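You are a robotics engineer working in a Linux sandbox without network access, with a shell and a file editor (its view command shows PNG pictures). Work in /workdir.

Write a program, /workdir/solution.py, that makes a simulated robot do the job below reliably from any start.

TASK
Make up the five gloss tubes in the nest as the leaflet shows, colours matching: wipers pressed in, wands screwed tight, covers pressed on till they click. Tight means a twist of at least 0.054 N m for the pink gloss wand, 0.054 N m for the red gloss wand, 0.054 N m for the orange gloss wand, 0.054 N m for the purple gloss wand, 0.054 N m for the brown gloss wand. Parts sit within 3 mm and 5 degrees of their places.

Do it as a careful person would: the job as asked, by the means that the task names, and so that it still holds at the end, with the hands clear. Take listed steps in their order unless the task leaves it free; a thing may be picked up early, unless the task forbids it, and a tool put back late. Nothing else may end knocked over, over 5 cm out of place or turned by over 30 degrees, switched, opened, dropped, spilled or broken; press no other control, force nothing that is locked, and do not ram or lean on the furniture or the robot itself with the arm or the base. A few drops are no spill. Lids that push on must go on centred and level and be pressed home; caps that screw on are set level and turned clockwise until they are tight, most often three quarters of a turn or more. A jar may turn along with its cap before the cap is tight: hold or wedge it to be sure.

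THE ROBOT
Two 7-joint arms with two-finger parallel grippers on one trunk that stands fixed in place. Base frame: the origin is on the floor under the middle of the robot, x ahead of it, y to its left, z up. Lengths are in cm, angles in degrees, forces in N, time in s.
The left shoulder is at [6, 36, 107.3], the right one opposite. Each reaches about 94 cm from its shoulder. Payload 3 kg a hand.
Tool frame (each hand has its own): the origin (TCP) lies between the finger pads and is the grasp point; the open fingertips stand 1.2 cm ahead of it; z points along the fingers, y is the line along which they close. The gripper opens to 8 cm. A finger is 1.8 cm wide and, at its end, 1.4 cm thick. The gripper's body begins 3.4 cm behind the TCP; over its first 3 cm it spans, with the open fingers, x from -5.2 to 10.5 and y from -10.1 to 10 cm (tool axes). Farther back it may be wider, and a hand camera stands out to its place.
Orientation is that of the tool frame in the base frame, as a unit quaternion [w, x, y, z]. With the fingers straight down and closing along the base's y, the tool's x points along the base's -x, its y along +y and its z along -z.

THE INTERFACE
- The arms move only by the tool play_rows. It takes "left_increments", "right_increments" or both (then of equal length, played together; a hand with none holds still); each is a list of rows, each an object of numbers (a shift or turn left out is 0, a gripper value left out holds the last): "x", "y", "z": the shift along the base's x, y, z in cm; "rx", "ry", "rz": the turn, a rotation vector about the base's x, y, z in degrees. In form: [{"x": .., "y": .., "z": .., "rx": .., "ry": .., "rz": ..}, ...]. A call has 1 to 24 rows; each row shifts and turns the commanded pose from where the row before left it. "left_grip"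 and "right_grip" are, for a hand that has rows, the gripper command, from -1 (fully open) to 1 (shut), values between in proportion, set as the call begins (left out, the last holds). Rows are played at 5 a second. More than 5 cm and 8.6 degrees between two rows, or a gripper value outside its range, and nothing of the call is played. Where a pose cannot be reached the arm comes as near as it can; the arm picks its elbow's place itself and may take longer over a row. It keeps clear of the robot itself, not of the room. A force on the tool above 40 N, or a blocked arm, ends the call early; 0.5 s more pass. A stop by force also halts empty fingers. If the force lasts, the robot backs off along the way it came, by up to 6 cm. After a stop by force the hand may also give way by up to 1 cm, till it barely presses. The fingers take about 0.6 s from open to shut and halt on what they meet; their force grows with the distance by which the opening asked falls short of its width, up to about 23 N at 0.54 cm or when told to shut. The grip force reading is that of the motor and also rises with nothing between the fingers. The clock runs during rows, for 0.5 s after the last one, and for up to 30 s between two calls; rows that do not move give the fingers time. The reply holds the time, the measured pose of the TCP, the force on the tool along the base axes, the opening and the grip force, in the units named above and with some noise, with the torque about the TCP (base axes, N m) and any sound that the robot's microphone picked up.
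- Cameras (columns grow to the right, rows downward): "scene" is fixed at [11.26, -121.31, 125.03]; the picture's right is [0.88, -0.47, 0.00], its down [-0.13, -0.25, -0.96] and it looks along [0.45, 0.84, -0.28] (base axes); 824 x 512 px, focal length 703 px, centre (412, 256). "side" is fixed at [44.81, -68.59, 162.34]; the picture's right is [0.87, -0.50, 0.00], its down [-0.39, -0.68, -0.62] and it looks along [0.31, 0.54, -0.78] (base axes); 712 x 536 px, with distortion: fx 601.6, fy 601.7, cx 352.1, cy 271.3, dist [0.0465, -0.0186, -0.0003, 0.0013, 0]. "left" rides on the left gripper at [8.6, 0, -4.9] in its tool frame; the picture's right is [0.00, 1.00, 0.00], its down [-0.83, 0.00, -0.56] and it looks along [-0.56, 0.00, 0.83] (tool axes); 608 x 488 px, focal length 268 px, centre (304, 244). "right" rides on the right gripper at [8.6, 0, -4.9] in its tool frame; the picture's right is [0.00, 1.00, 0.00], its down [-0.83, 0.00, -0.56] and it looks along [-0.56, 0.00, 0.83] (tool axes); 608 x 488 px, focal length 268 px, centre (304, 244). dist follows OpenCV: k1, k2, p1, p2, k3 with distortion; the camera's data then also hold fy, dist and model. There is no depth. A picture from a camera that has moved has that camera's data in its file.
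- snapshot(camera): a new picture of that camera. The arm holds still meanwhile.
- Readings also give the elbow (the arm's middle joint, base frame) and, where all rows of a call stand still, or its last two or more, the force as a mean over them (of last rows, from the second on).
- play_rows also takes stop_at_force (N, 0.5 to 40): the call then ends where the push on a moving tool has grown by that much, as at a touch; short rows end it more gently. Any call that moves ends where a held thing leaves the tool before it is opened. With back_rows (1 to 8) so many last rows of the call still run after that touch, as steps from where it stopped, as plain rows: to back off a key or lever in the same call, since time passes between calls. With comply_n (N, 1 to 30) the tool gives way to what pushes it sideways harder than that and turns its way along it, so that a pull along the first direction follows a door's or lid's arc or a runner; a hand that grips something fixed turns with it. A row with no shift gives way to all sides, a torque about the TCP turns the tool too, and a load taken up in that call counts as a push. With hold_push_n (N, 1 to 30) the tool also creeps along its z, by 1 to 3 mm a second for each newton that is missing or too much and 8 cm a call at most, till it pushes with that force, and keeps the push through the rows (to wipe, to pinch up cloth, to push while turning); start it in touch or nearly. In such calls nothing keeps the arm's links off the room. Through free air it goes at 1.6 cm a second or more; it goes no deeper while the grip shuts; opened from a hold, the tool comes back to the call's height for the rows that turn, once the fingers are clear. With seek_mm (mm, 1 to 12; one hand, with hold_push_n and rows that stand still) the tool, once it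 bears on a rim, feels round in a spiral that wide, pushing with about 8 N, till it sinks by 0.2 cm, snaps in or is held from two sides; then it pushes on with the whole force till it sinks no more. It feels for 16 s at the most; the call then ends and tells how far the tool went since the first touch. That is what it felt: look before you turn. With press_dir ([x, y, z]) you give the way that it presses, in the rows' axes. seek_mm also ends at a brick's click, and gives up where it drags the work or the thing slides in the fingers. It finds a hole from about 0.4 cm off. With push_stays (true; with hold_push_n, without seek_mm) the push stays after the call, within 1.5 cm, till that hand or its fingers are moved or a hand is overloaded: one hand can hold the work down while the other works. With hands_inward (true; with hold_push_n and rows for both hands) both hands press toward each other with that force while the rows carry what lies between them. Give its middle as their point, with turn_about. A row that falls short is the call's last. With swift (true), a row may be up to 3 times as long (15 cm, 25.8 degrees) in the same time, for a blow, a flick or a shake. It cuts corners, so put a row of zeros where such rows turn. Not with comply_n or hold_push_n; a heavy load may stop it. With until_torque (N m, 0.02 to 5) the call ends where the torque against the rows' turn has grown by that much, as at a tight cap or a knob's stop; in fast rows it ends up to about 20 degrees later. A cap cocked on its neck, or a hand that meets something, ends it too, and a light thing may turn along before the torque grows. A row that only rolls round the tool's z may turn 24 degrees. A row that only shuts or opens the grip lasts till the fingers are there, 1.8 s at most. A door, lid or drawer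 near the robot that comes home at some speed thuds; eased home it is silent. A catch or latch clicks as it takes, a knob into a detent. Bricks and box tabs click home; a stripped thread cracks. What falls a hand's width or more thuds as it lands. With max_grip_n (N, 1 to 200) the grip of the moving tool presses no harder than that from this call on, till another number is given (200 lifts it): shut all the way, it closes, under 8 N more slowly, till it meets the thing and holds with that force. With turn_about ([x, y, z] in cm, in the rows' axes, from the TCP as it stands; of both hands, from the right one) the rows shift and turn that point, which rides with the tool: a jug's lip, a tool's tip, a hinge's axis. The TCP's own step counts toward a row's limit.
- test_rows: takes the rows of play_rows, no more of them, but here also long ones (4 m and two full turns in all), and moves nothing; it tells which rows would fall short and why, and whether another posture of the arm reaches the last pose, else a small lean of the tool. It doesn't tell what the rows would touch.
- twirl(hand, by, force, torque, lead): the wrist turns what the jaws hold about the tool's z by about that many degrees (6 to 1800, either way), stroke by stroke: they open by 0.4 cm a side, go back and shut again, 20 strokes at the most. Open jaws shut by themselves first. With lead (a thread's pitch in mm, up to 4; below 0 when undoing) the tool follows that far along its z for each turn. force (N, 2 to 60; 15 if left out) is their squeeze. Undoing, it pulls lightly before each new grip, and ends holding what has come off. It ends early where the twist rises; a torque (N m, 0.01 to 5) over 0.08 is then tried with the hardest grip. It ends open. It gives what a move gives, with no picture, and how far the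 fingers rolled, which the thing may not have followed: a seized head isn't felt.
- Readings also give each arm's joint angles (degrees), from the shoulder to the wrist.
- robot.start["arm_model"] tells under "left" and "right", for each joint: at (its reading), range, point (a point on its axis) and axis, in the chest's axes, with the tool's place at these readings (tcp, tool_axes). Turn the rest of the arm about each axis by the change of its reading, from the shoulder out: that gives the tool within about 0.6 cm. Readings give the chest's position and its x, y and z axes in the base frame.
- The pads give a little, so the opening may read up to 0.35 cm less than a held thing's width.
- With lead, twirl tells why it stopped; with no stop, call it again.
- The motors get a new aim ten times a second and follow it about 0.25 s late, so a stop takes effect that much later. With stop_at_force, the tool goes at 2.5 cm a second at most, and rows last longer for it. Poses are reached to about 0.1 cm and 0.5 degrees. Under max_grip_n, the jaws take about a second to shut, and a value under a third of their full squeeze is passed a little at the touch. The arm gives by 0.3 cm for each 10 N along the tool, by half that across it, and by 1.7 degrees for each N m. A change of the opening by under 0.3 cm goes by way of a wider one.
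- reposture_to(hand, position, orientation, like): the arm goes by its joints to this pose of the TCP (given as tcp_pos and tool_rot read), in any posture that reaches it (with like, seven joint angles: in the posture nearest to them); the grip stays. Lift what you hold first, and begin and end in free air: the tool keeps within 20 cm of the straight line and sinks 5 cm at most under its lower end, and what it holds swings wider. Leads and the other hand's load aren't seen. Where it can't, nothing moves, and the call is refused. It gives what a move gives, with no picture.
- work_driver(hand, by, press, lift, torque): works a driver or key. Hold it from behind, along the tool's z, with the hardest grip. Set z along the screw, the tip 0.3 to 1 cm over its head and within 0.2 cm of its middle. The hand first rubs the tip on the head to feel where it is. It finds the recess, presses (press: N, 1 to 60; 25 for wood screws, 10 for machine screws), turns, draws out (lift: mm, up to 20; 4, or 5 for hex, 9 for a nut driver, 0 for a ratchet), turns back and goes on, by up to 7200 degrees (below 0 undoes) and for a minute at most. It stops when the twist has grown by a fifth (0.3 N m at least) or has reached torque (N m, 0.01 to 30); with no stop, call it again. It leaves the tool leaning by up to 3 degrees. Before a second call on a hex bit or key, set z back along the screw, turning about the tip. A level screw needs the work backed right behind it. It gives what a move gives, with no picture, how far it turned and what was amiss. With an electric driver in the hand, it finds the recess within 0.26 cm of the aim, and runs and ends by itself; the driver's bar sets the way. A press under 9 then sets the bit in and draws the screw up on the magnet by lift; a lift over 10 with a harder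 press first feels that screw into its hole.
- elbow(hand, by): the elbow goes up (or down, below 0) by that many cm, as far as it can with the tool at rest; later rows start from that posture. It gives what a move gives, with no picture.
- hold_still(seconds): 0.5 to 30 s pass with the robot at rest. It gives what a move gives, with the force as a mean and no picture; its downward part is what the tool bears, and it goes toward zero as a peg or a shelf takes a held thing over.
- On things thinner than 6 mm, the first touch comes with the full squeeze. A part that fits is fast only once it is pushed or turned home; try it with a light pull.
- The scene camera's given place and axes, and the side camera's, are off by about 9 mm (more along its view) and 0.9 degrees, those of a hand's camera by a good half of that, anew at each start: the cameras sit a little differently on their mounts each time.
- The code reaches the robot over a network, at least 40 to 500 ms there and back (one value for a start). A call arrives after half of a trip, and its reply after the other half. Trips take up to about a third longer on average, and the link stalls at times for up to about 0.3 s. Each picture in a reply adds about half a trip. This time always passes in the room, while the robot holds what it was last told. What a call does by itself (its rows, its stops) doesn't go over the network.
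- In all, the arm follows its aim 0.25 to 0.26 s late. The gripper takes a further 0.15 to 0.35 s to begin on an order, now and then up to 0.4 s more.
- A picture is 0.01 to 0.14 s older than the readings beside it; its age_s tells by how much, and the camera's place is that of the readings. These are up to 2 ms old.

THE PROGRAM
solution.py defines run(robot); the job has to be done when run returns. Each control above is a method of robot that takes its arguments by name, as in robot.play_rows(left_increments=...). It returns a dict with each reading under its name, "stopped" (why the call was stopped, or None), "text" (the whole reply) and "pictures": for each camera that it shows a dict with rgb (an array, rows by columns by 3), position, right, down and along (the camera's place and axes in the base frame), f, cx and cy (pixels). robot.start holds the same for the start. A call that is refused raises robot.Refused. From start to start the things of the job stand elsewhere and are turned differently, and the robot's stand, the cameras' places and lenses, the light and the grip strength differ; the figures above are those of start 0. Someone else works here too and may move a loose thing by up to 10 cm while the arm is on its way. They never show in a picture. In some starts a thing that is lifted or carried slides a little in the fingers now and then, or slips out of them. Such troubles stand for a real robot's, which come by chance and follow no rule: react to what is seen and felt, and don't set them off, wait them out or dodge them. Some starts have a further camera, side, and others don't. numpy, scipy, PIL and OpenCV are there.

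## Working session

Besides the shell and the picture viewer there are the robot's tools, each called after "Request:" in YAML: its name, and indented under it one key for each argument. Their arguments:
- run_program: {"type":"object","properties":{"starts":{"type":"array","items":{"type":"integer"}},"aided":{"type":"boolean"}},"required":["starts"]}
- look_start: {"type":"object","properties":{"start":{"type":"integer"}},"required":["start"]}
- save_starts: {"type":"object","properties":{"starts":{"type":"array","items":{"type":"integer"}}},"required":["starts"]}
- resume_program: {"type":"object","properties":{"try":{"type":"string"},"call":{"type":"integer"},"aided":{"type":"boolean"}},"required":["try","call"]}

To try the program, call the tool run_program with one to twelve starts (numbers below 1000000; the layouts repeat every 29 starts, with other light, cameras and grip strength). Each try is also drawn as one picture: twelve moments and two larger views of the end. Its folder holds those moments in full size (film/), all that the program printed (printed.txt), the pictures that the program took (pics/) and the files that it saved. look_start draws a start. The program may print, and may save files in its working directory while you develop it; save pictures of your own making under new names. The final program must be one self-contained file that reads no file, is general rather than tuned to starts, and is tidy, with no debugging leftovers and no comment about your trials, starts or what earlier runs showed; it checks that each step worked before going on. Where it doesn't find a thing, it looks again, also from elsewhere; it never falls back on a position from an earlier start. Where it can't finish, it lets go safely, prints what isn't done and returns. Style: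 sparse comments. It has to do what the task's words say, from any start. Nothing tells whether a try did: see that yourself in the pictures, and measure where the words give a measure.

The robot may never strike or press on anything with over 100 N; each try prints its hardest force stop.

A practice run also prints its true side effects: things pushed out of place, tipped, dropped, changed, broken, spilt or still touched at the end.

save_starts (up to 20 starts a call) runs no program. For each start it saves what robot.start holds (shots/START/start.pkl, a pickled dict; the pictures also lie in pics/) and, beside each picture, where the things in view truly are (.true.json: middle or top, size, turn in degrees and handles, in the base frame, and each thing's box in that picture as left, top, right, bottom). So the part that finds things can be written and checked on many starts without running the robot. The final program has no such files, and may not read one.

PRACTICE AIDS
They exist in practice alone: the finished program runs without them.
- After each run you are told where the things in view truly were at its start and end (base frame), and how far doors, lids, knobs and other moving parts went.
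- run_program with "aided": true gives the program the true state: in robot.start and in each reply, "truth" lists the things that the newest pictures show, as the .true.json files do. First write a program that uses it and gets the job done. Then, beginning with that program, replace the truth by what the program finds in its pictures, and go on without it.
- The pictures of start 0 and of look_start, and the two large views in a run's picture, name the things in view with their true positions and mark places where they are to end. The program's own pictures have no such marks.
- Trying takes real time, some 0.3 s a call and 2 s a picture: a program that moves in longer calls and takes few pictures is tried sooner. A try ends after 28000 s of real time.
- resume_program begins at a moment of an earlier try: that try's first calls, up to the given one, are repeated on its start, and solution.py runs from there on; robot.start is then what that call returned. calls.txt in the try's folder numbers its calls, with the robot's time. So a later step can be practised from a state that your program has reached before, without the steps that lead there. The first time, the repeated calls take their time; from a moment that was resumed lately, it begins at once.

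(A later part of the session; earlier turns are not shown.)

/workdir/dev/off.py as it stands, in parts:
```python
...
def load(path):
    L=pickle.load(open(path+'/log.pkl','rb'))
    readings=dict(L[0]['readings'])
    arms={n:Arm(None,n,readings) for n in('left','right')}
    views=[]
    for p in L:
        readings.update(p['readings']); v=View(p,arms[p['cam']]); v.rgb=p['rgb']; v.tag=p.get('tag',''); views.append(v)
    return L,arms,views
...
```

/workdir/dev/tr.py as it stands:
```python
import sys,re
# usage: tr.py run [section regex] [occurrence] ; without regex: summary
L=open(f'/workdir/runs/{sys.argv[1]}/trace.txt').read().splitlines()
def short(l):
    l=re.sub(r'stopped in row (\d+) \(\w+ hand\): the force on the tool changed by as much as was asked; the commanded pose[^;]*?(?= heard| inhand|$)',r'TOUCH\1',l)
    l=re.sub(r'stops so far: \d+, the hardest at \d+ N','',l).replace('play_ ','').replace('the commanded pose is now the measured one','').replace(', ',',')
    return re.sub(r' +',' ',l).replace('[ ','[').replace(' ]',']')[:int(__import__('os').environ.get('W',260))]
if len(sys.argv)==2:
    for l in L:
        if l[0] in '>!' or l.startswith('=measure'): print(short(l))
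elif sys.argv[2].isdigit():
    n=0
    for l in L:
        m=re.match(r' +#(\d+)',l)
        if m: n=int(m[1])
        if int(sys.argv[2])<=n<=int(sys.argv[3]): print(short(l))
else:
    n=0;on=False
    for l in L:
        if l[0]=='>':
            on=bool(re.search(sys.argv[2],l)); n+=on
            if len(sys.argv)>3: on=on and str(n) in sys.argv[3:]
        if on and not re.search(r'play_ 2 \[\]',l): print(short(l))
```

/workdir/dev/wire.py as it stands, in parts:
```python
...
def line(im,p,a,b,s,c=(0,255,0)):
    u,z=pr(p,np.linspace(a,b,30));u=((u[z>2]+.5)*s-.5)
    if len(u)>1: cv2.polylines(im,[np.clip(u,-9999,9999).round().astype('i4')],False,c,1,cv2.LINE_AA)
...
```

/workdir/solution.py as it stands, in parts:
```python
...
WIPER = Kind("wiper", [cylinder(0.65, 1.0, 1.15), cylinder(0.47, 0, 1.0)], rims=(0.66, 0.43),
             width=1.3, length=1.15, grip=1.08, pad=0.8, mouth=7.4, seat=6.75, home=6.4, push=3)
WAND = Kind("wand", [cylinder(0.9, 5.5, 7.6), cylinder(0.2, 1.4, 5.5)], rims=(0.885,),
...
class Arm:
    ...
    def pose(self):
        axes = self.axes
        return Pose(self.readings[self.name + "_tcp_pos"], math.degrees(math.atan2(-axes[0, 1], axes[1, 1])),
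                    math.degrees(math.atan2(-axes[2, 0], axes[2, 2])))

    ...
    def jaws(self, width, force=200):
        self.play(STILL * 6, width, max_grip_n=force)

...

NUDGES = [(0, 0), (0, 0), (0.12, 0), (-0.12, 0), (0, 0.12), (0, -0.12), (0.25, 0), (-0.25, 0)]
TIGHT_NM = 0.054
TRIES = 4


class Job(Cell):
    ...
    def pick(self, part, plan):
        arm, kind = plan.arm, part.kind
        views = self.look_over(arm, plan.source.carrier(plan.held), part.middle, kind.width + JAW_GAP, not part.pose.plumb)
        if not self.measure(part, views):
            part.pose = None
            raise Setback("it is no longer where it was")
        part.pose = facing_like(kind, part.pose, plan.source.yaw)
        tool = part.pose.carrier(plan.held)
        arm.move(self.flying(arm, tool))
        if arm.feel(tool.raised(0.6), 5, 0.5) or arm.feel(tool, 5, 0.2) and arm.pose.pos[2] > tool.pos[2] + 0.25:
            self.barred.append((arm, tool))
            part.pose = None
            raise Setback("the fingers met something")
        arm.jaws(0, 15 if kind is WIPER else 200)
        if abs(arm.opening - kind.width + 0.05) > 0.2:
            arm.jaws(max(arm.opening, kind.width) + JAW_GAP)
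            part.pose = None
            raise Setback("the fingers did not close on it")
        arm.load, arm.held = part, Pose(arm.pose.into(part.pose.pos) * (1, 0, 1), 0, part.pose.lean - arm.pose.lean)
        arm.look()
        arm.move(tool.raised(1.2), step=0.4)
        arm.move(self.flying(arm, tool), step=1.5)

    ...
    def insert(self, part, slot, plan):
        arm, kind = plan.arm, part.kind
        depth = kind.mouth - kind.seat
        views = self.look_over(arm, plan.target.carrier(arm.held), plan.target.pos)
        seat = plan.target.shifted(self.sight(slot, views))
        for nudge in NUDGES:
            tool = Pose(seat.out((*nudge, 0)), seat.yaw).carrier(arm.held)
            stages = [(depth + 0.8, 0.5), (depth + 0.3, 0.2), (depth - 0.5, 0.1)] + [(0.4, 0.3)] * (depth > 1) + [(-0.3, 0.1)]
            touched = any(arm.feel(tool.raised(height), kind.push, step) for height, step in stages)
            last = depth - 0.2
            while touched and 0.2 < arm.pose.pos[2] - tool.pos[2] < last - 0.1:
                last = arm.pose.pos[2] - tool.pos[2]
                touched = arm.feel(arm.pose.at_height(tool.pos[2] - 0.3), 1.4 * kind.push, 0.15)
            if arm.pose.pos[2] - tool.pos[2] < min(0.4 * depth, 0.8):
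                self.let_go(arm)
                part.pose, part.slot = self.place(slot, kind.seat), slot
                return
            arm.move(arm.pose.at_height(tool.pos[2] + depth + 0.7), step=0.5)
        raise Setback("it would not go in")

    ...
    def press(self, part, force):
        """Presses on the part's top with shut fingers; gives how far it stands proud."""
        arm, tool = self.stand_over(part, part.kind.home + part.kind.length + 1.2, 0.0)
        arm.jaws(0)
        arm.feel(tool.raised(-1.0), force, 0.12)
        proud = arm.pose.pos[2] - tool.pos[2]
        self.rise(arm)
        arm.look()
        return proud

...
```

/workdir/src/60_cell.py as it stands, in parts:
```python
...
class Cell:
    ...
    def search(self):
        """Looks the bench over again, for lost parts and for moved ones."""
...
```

```bash
cd /workdir && cat > /tmp/a.py <<'E'
import pickle,numpy as np,cv2
from scipy.spatial.transform import Rotation as R
O,M=pickle.load(open('/workdir/runs/016_start49/o.pkl','rb'))
C=np.array([o[1][:3] for o in O]);P=np.array([o[2] for o in O]);Q=np.array([o[4] for o in O])
A=np.array([R.from_matrix(o[3]@O[0][3].T).as_rotvec(degrees=True) for o in O])
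E=P-C;E-=E.mean(0)
rows=[(f'e{"xyz"[i]}',E[:,i],.3) for i in range(3)]+[(f'r{"xyz"[i]}',A[:,i]-A[:,i].mean(),.6) for i in range(3)]+[(f'q{i+1}',Q[:,i]-Q[:,i].mean(),1.0) for i in range(7)]
H=76;im=np.full((H*len(rows),len(O)*9+60,3),255,np.uint8)
for k,(n,v,s) in enumerate(rows):
    cv2.putText(im,f'{n} {s}',(0,k*H+20),0,.4,(0,0,0)); cv2.line(im,(0,k*H),(2000,k*H),(0,0,0)); cv2.line(im,(50,k*H+H//2),(2000,k*H+H//2),(200,200,200))
    p=np.c_[55+9*np.arange(len(v)),k*H+H/2-v/s*H/2].astype(np.int32)
    cv2.polylines(im,[p],False,(200,0,0))
    for q in p: cv2.circle(im,tuple(q.tolist()),2,(0,0,200),-1)
for x in (25,50,75,100,120): cv2.line(im,(50+9*x,0),(50+9*x,2000),(0,160,0))
cv2.imwrite('/workdir/view/a.png',im); print(Q[:3])
E
python /tmp/a.py
```

```text
[[  7.6  23.9   6.4 107.8  -3.2  48.5 -44.1]
 [  7.6  23.9   6.4 107.8  -3.2  48.5 -44.1]
 [  7.7  24.    6.4 107.6  -3.2  48.6 -44.1]]
```

View /workdir/view/a.png

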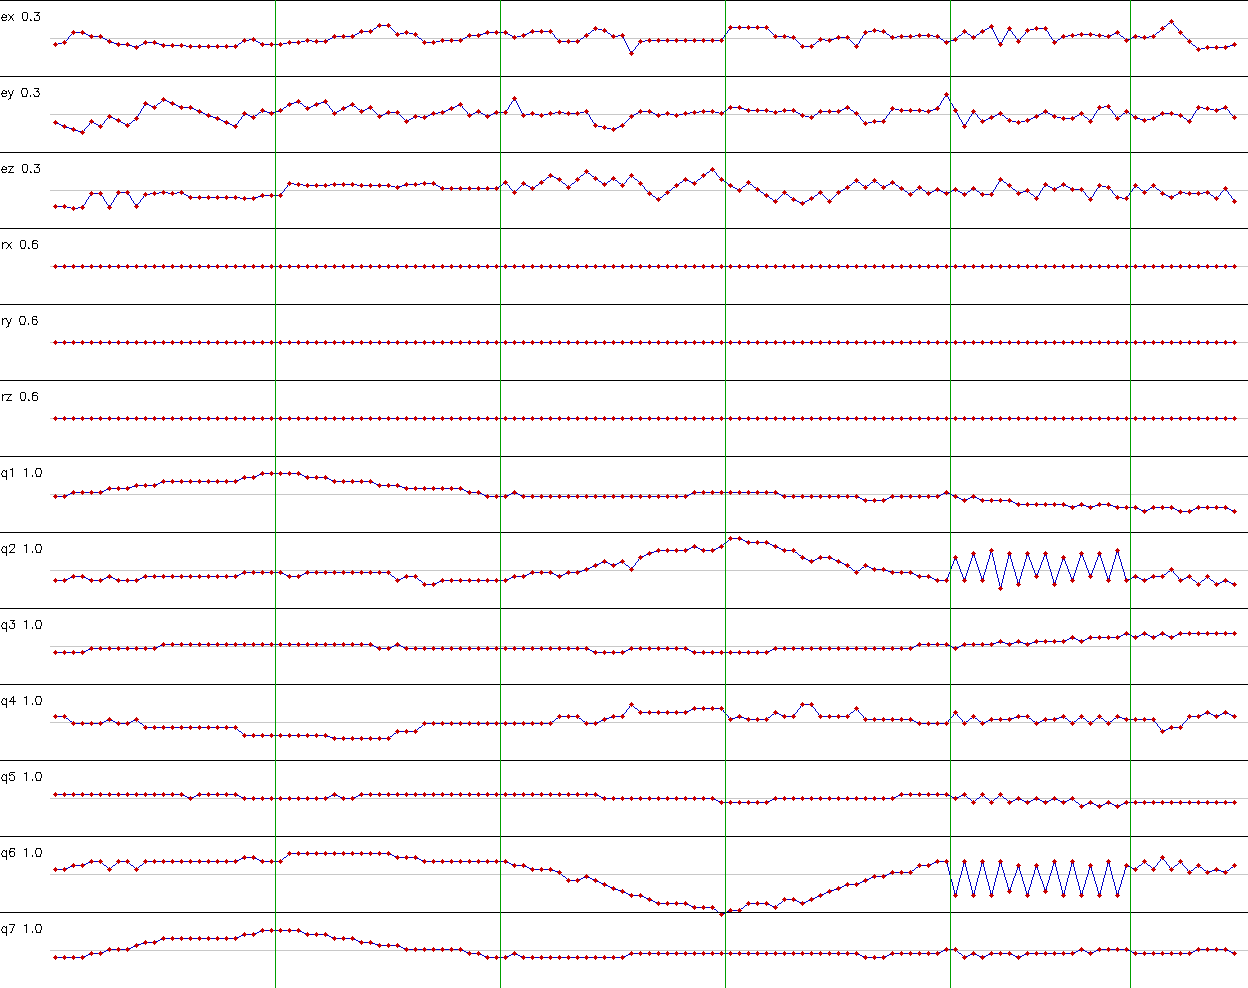

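```bash
cd /workdir && cat > /tmp/a.py <<'E'
import pickle,numpy as np
np.set_printoptions(precision=2,suppress=True,linewidth=200)
from scipy.spatial.transform import Rotation as R
O,M=pickle.load(open('/workdir/runs/016_start49/o.pkl','rb'))
def fk(q):
    p=np.array(M['tcp']);A=np.eye(3)
    for i in range(6,-1,-1):
        r=R.from_rotvec(np.array(M['axis'][i])*(q[i]-M['at'][i]),degrees=True).as_matrix()
        p=r@(p-M['point'][i])+M['point'][i];A=r@A
    return p,A
F=[fk(o[4]) for o in O]
A=np.array([R.from_matrix(f[1]@F[0][1].T).as_rotvec(degrees=True) for f in F]); print(A.std(0))
C=np.array([o[1][:3] for o in O]);P=np.array([o[2] for o in O]); print((P-C).std(0),(P-[f[0] for f in F]).std(0))
for i in list(range(0,14))+list(range(50,66)): print(C[i],P[i],O[i][4])
L=pickle.load(open('/workdir/runs/015_start49/log.pkl','rb'))
for p in L[60:72]:
    c=p['cam'];w,x,y,z=p['readings'][c+'_tool_rot'];T=R.from_quat([x,y,z,w]).as_matrix()
    print(c,p['readings'][c+'_tool_rot'],(np.array(p['position'])-p['readings'][c+'_tcp_pos'])@T,np.degrees(np.array(p['right'])@T),np.degrees(np.array(p['along'])@T))
E
python /tmp/a.py
```

```text
[0.03 0.04 0.04]
[0.05 0.05 0.06] [0.02 0.04 0.04]
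[0.   0.03 0.  ] [ 67.49 -21.08  92.91] [7.6, 23.9, 6.4, 107.8, -3.2, 48.5, -44.1]
[0.   0.06 0.  ] [ 67.5  -21.08  92.91] [7.6, 23.9, 6.4, 107.8, -3.2, 48.5, -44.1]
[0.   0.09 0.  ] [ 67.58 -21.07  92.89] [7.7, 24.0, 6.4, 107.6, -3.2, 48.6, -44.1]
[0.   0.12 0.  ] [ 67.58 -21.07  92.9 ] [7.7, 24.0, 6.4, 107.6, -3.2, 48.6, -44.1]
[0.   0.15 0.  ] [ 67.55 -20.95  93.01] [7.7, 23.9, 6.5, 107.6, -3.2, 48.7, -44.0]
[0.   0.18 0.  ] [ 67.55 -20.96  93.01] [7.7, 23.9, 6.5, 107.6, -3.2, 48.7, -44.0]
[0.   0.21 0.  ] [ 67.51 -20.85  92.9 ] [7.8, 24.0, 6.5, 107.7, -3.2, 48.5, -43.9]
[0.   0.24 0.  ] [ 67.49 -20.85  93.02] [7.8, 23.9, 6.5, 107.6, -3.2, 48.7, -43.9]
[0.   0.27 0.  ] [ 67.49 -20.86  93.02] [7.8, 23.9, 6.5, 107.6, -3.2, 48.7, -43.9]
[0.  0.3 0. ] [ 67.46 -20.78  92.91] [7.9, 23.9, 6.5, 107.7, -3.2, 48.5, -43.8]
[0.   0.33 0.  ] [ 67.5  -20.63  93.  ] [7.9, 24.0, 6.5, 107.5, -3.2, 48.7, -43.7]
[0.   0.36 0.  ] [ 67.5  -20.63  93.01] [7.9, 24.0, 6.5, 107.5, -3.2, 48.7, -43.7]
[0.   0.39 0.  ] [ 67.48 -20.54  93.02] [8.0, 24.0, 6.6, 107.5, -3.2, 48.7, -43.6]
[0.   0.42 0.  ] [ 67.48 -20.54  93.01] [8.0, 24.0, 6.6, 107.5, -3.2, 48.7, -43.6]
[ 0.    0.   -0.05] [ 67.58 -21.03  93.05] [7.6, 23.9, 6.5, 107.6, -3.2, 48.7, -44.1]
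[ 0.   0.  -0.1] [ 67.54 -20.92  92.92] [7.7, 24.0, 6.5, 107.6, -3.2, 48.6, -44.0]
[ 0.    0.   -0.15] [ 67.56 -21.05  92.94] [7.6, 24.0, 6.5, 107.6, -3.2, 48.6, -44.1]
[ 0.   0.  -0.2] [ 67.59 -21.04  92.85] [7.6, 24.1, 6.5, 107.6, -3.2, 48.5, -44.1]
[ 0.    0.   -0.25] [ 67.59 -21.05  92.85] [7.6, 24.1, 6.5, 107.6, -3.2, 48.5, -44.1]
[ 0.   0.  -0.3] [ 67.59 -21.04  92.85] [7.6, 24.1, 6.5, 107.6, -3.2, 48.5, -44.1]
[ 0.    0.   -0.35] [ 67.51 -21.03  92.77] [7.6, 24.0, 6.5, 107.8, -3.2, 48.4, -44.1]
[ 0.   0.  -0.4] [ 67.51 -21.04  92.66] [7.6, 24.1, 6.5, 107.8, -3.2, 48.2, -44.1]
[ 0.    0.   -0.45] [ 67.51 -21.04  92.67] [7.6, 24.1, 6.5, 107.8, -3.2, 48.2, -44.1]
[ 0.   0.  -0.5] [ 67.56 -21.02  92.68] [7.6, 24.2, 6.5, 107.6, -3.2, 48.3, -44.1]
[ 0.    0.   -0.55] [ 67.61 -21.13  92.58] [7.6, 24.3, 6.4, 107.6, -3.2, 48.2, -44.1]
[ 0.   0.  -0.6] [ 67.6  -21.15  92.48] [7.6, 24.4, 6.4, 107.7, -3.3, 48.1, -44.1]
[ 0.    0.   -0.65] [ 67.55 -21.16  92.48] [7.6, 24.3, 6.4, 107.8, -3.3, 48.0, -44.1]
[ 0.   0.  -0.7] [ 67.56 -21.13  92.37] [7.6, 24.4, 6.4, 107.8, -3.3, 47.9, -44.1]
[ 0.    0.   -0.75] [ 67.42 -21.06  92.4 ] [7.6, 24.2, 6.5, 108.1, -3.3, 47.8, -44.0]
[ 0.   0.  -0.8] [ 67.51 -21.02  92.29] [7.6, 24.5, 6.5, 107.9, -3.3, 47.8, -44.0]
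right [-0.002, -0.705, 0.709, 0.001] [ 8.59  0.01 -4.87] [ 0.13 57.3   0.04] [-32.2    0.03  47.38]
right [-0.001, -0.499, 0.867, -0.001] [ 8.6  -0.01 -4.83] [ 0.04 57.3  -0.05] [-32.28   0.07  47.34]
right [-0.001, -0.499, 0.866, 0.0] [ 8.6  -0.01 -4.87] [ 0.05 57.3   0.05] [-32.25  -0.01  47.36]
right [-0.001, -0.503, 0.864, -0.001] [ 8.62 -0.   -4.85] [ 0.03 57.3  -0.06] [-32.29   0.07  47.34]
right [0.002, -0.706, 0.708, 0.001] [ 8.59  0.01 -4.85] [ 0.01 57.3  -0.01] [-32.25   0.01  47.36]
right [0.0, -0.706, 0.708, 0.001] [ 8.6  -0.04 -4.82] [ 0.1  57.3  -0.09] [-32.25   0.13  47.36]
right [-0.001, -0.706, 0.708, 0.002] [ 8.6  -0.01 -4.85] [ 0.09 57.3   0.08] [-32.24  -0.01  47.37]
right [0.0, -0.501, 0.866, -0.001] [ 8.6  -0.   -4.86] [ 0.09 57.3  -0.05] [-32.27   0.09  47.35]
right [0.0, -0.501, 0.866, -0.001] [ 8.61 -0.02 -4.84] [ 0.11 57.3  -0.05] [-32.27   0.11  47.35]
right [0.0, 0.709, -0.705, -0.002] [ 8.64 -0.01 -4.86] [ 0.08 57.3   0.09] [-32.28  -0.03  47.34]
right [0.002, -0.706, 0.708, -0.002] [ 8.61  0.02 -4.87] [ 0.09 57.3  -0.02] [-32.18   0.07  47.41]
right [0.002, -0.706, 0.708, -0.002] [ 8.57 -0.02 -4.85] [ 0.09 57.3  -0.05] [-32.17   0.09  47.41]
```

```bash
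cd /workdir && cat > dev/stats.py <<'E'
import sys,re,glob,numpy as np,collections
np.set_printoptions(precision=2,suppress=True,linewidth=200)
T=collections.defaultdict(list);E=[]
for d in sorted(glob.glob(f'/workdir/runs/{sys.argv[1]}*')):
    for sec in re.split(r'\n(?=>)',open(d+'/trace.txt').read()):
        h=sec.split()
        if h[0]=='>insert': T[h[2]].append(1+len(re.findall(r'stopped in row.*\n.*play_ \d+ \[\] ',sec)))
        if h[0]=='>pick':
            m=re.search(r'=measure .* at \[(.*?)\] \S+ 0.0 moved',sec); g=re.search(r'play_ 6 \[\d+, 1.0\] \[(.*?)\] \S+ (\S+)',sec)
            if m and g and abs(float(g[2]))<2: E.append((np.array(g[1].split(),float)-np.array(m[1].split(),float))[:2])
for k in T: print(k,''.join(map(str,T[k])))
E=np.array(E);print('pick miss',np.percentile(np.linalg.norm(E,axis=1),[25,50,75,90,97,100]))
E
python dev/stats.py 015;  W=150 python dev/tr.py 015_start49 306 321
```

```text
tube 1111211111111111111111111111221211212111
wiper 11111111113112111111321112911312111113112
wand 11111111
pick miss [0.04 0.07 0.1  0.14 0.2  0.22]
 #306 pic 63
=press 0.01
>pick white wiper right cost 0.2 from [60.5 13.51 79.01] 90 0 to [67.5 -20.99 85.36] 60 0
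 #308 t532.7 r 16 [0.44999999999999996] [60.49 20.14 86.56] 89.8 -0.2 F[0.4,1.4,-0.7] T0.01 o2.19 
 #309 pic 64
 #311 t535.4 r 6 [0.44999999999999996] [60.63 13.41 86.62] 89.8 -0.1 F[0.2,1.0,0.4] T-0.04 o2.19 
 #312 pic 65
=measure white wiper True agree 0.92 at [60.52 13.55 77.13] 0.0 0.0 moved [0.01 0.04 0.01] 0.0 
 #313 t537.3 r 3 [] [60.56 13.58 86.58] 89.8 -0.1 F[-0.4,0.2,0.2] T-0.01 o2.19 
 #314 t541.1 r 15 [5] [60.5 13.75 79.56] 89.8 -0.1 F[0.4,0.9,0.7] T-0.02 o2.19 
 #315 t542.6 r 4 [5] [60.54 13.74 78.95] 89.8 -0.1 F[-0.5,-0.1,0.5] T0.01 o2.19 
 #316 t545.4 r 6 [15,1.0] [60.54 13.75 78.95] 89.8 -0.1 F[-0.3,0.7,-0.5] T-0.03 o1.27 
 #317 pic 66
 #318 t547.7 r 6 [] [60.61 13.64 80.16] 89.8 -0.1 F[-0.5,0.0,-0.3] T0.02 o1.27 inhand [-0.04 0.01 -0.02] tilt 1
 #319 t549.9 r 7 [] [60.58 13.65 87.29] 89.8 -0.1 F[0.2,0.2,0.6] T0.02 o1.27 inhand [-0.05 -0.02 -0.05] tilt 1
>insert white wiper 3 right cost 0.2 from [60.5 13.51 79.01] 90 0 to [67.5 -20.99 85.36] 60 0
 #321 t553.3 r 12 [] [70.77 -14.75 87.17] 60.1 0.1 F[-0.7,0.0,0.6] T0.02 o1.27 inhand [0.04 -0.01 -0.03] tilt 1
```

```bash
cd /workdir && cat > dev/ed.py <<'E'
def sub(f,a,b):
    f='/workdir/src/'+[x for x in __import__('os').listdir('/workdir/src') if f in x][0]
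    s=open(f).read(); assert s.count(a)==1,(f,a,s.count(a)); open(f,'w').write(s.replace(a,b))
def span(f,a,b,new):
    f='/workdir/src/'+[x for x in __import__('os').listdir('/workdir/src') if f in x][0]
    s=open(f).read(); assert s.count(a)==1,(f,a,s.count(a)); i=s.index(a); j=s.index(b,i+1) if b else len(s); open(f,'w').write(s[:i]+new+s[j:])
E
python - <<'E'
exec(open('/workdir/dev/ed.py').read())
sub('job',"NUDGES = [(0, 0), (0, 0), (0.12, 0), (-0.12, 0), (0, 0.12), (0, -0.12), (0.25, 0), (-0.25, 0)]","NUDGES = [(0, 0)] * 4 + [(0.1, 0), (-0.1, 0), (0, 0.1), (0, -0.1), (0.2, 0), (-0.2, 0)]")
sub('job',"last = depth - 0.2","last = depth + 0.05")
sub('parts',"home=6.4, push=3","home=6.4, push=4.5")
sub('job',"arm.jaws(0, 15 if kind is WIPER else 200)","arm.jaws(0)")
sub('job',"proud = arm.pose.pos[2] - tool.pos[2]","proud = arm.pose.pos[2] - tool.pos[2] - GIVE")
sub('job',"TRIES = 4\n","TRIES = 4\nGIVE = 0.07  # how far the hand backs off after a touch\n")
sub('job',"abs(arm.opening - kind.width + 0.05) > 0.2","not -0.35 < arm.opening - kind.width < 0.15")
E
cat src/*.py dev/tail.py > solution.py
```

```text
(no output)
```

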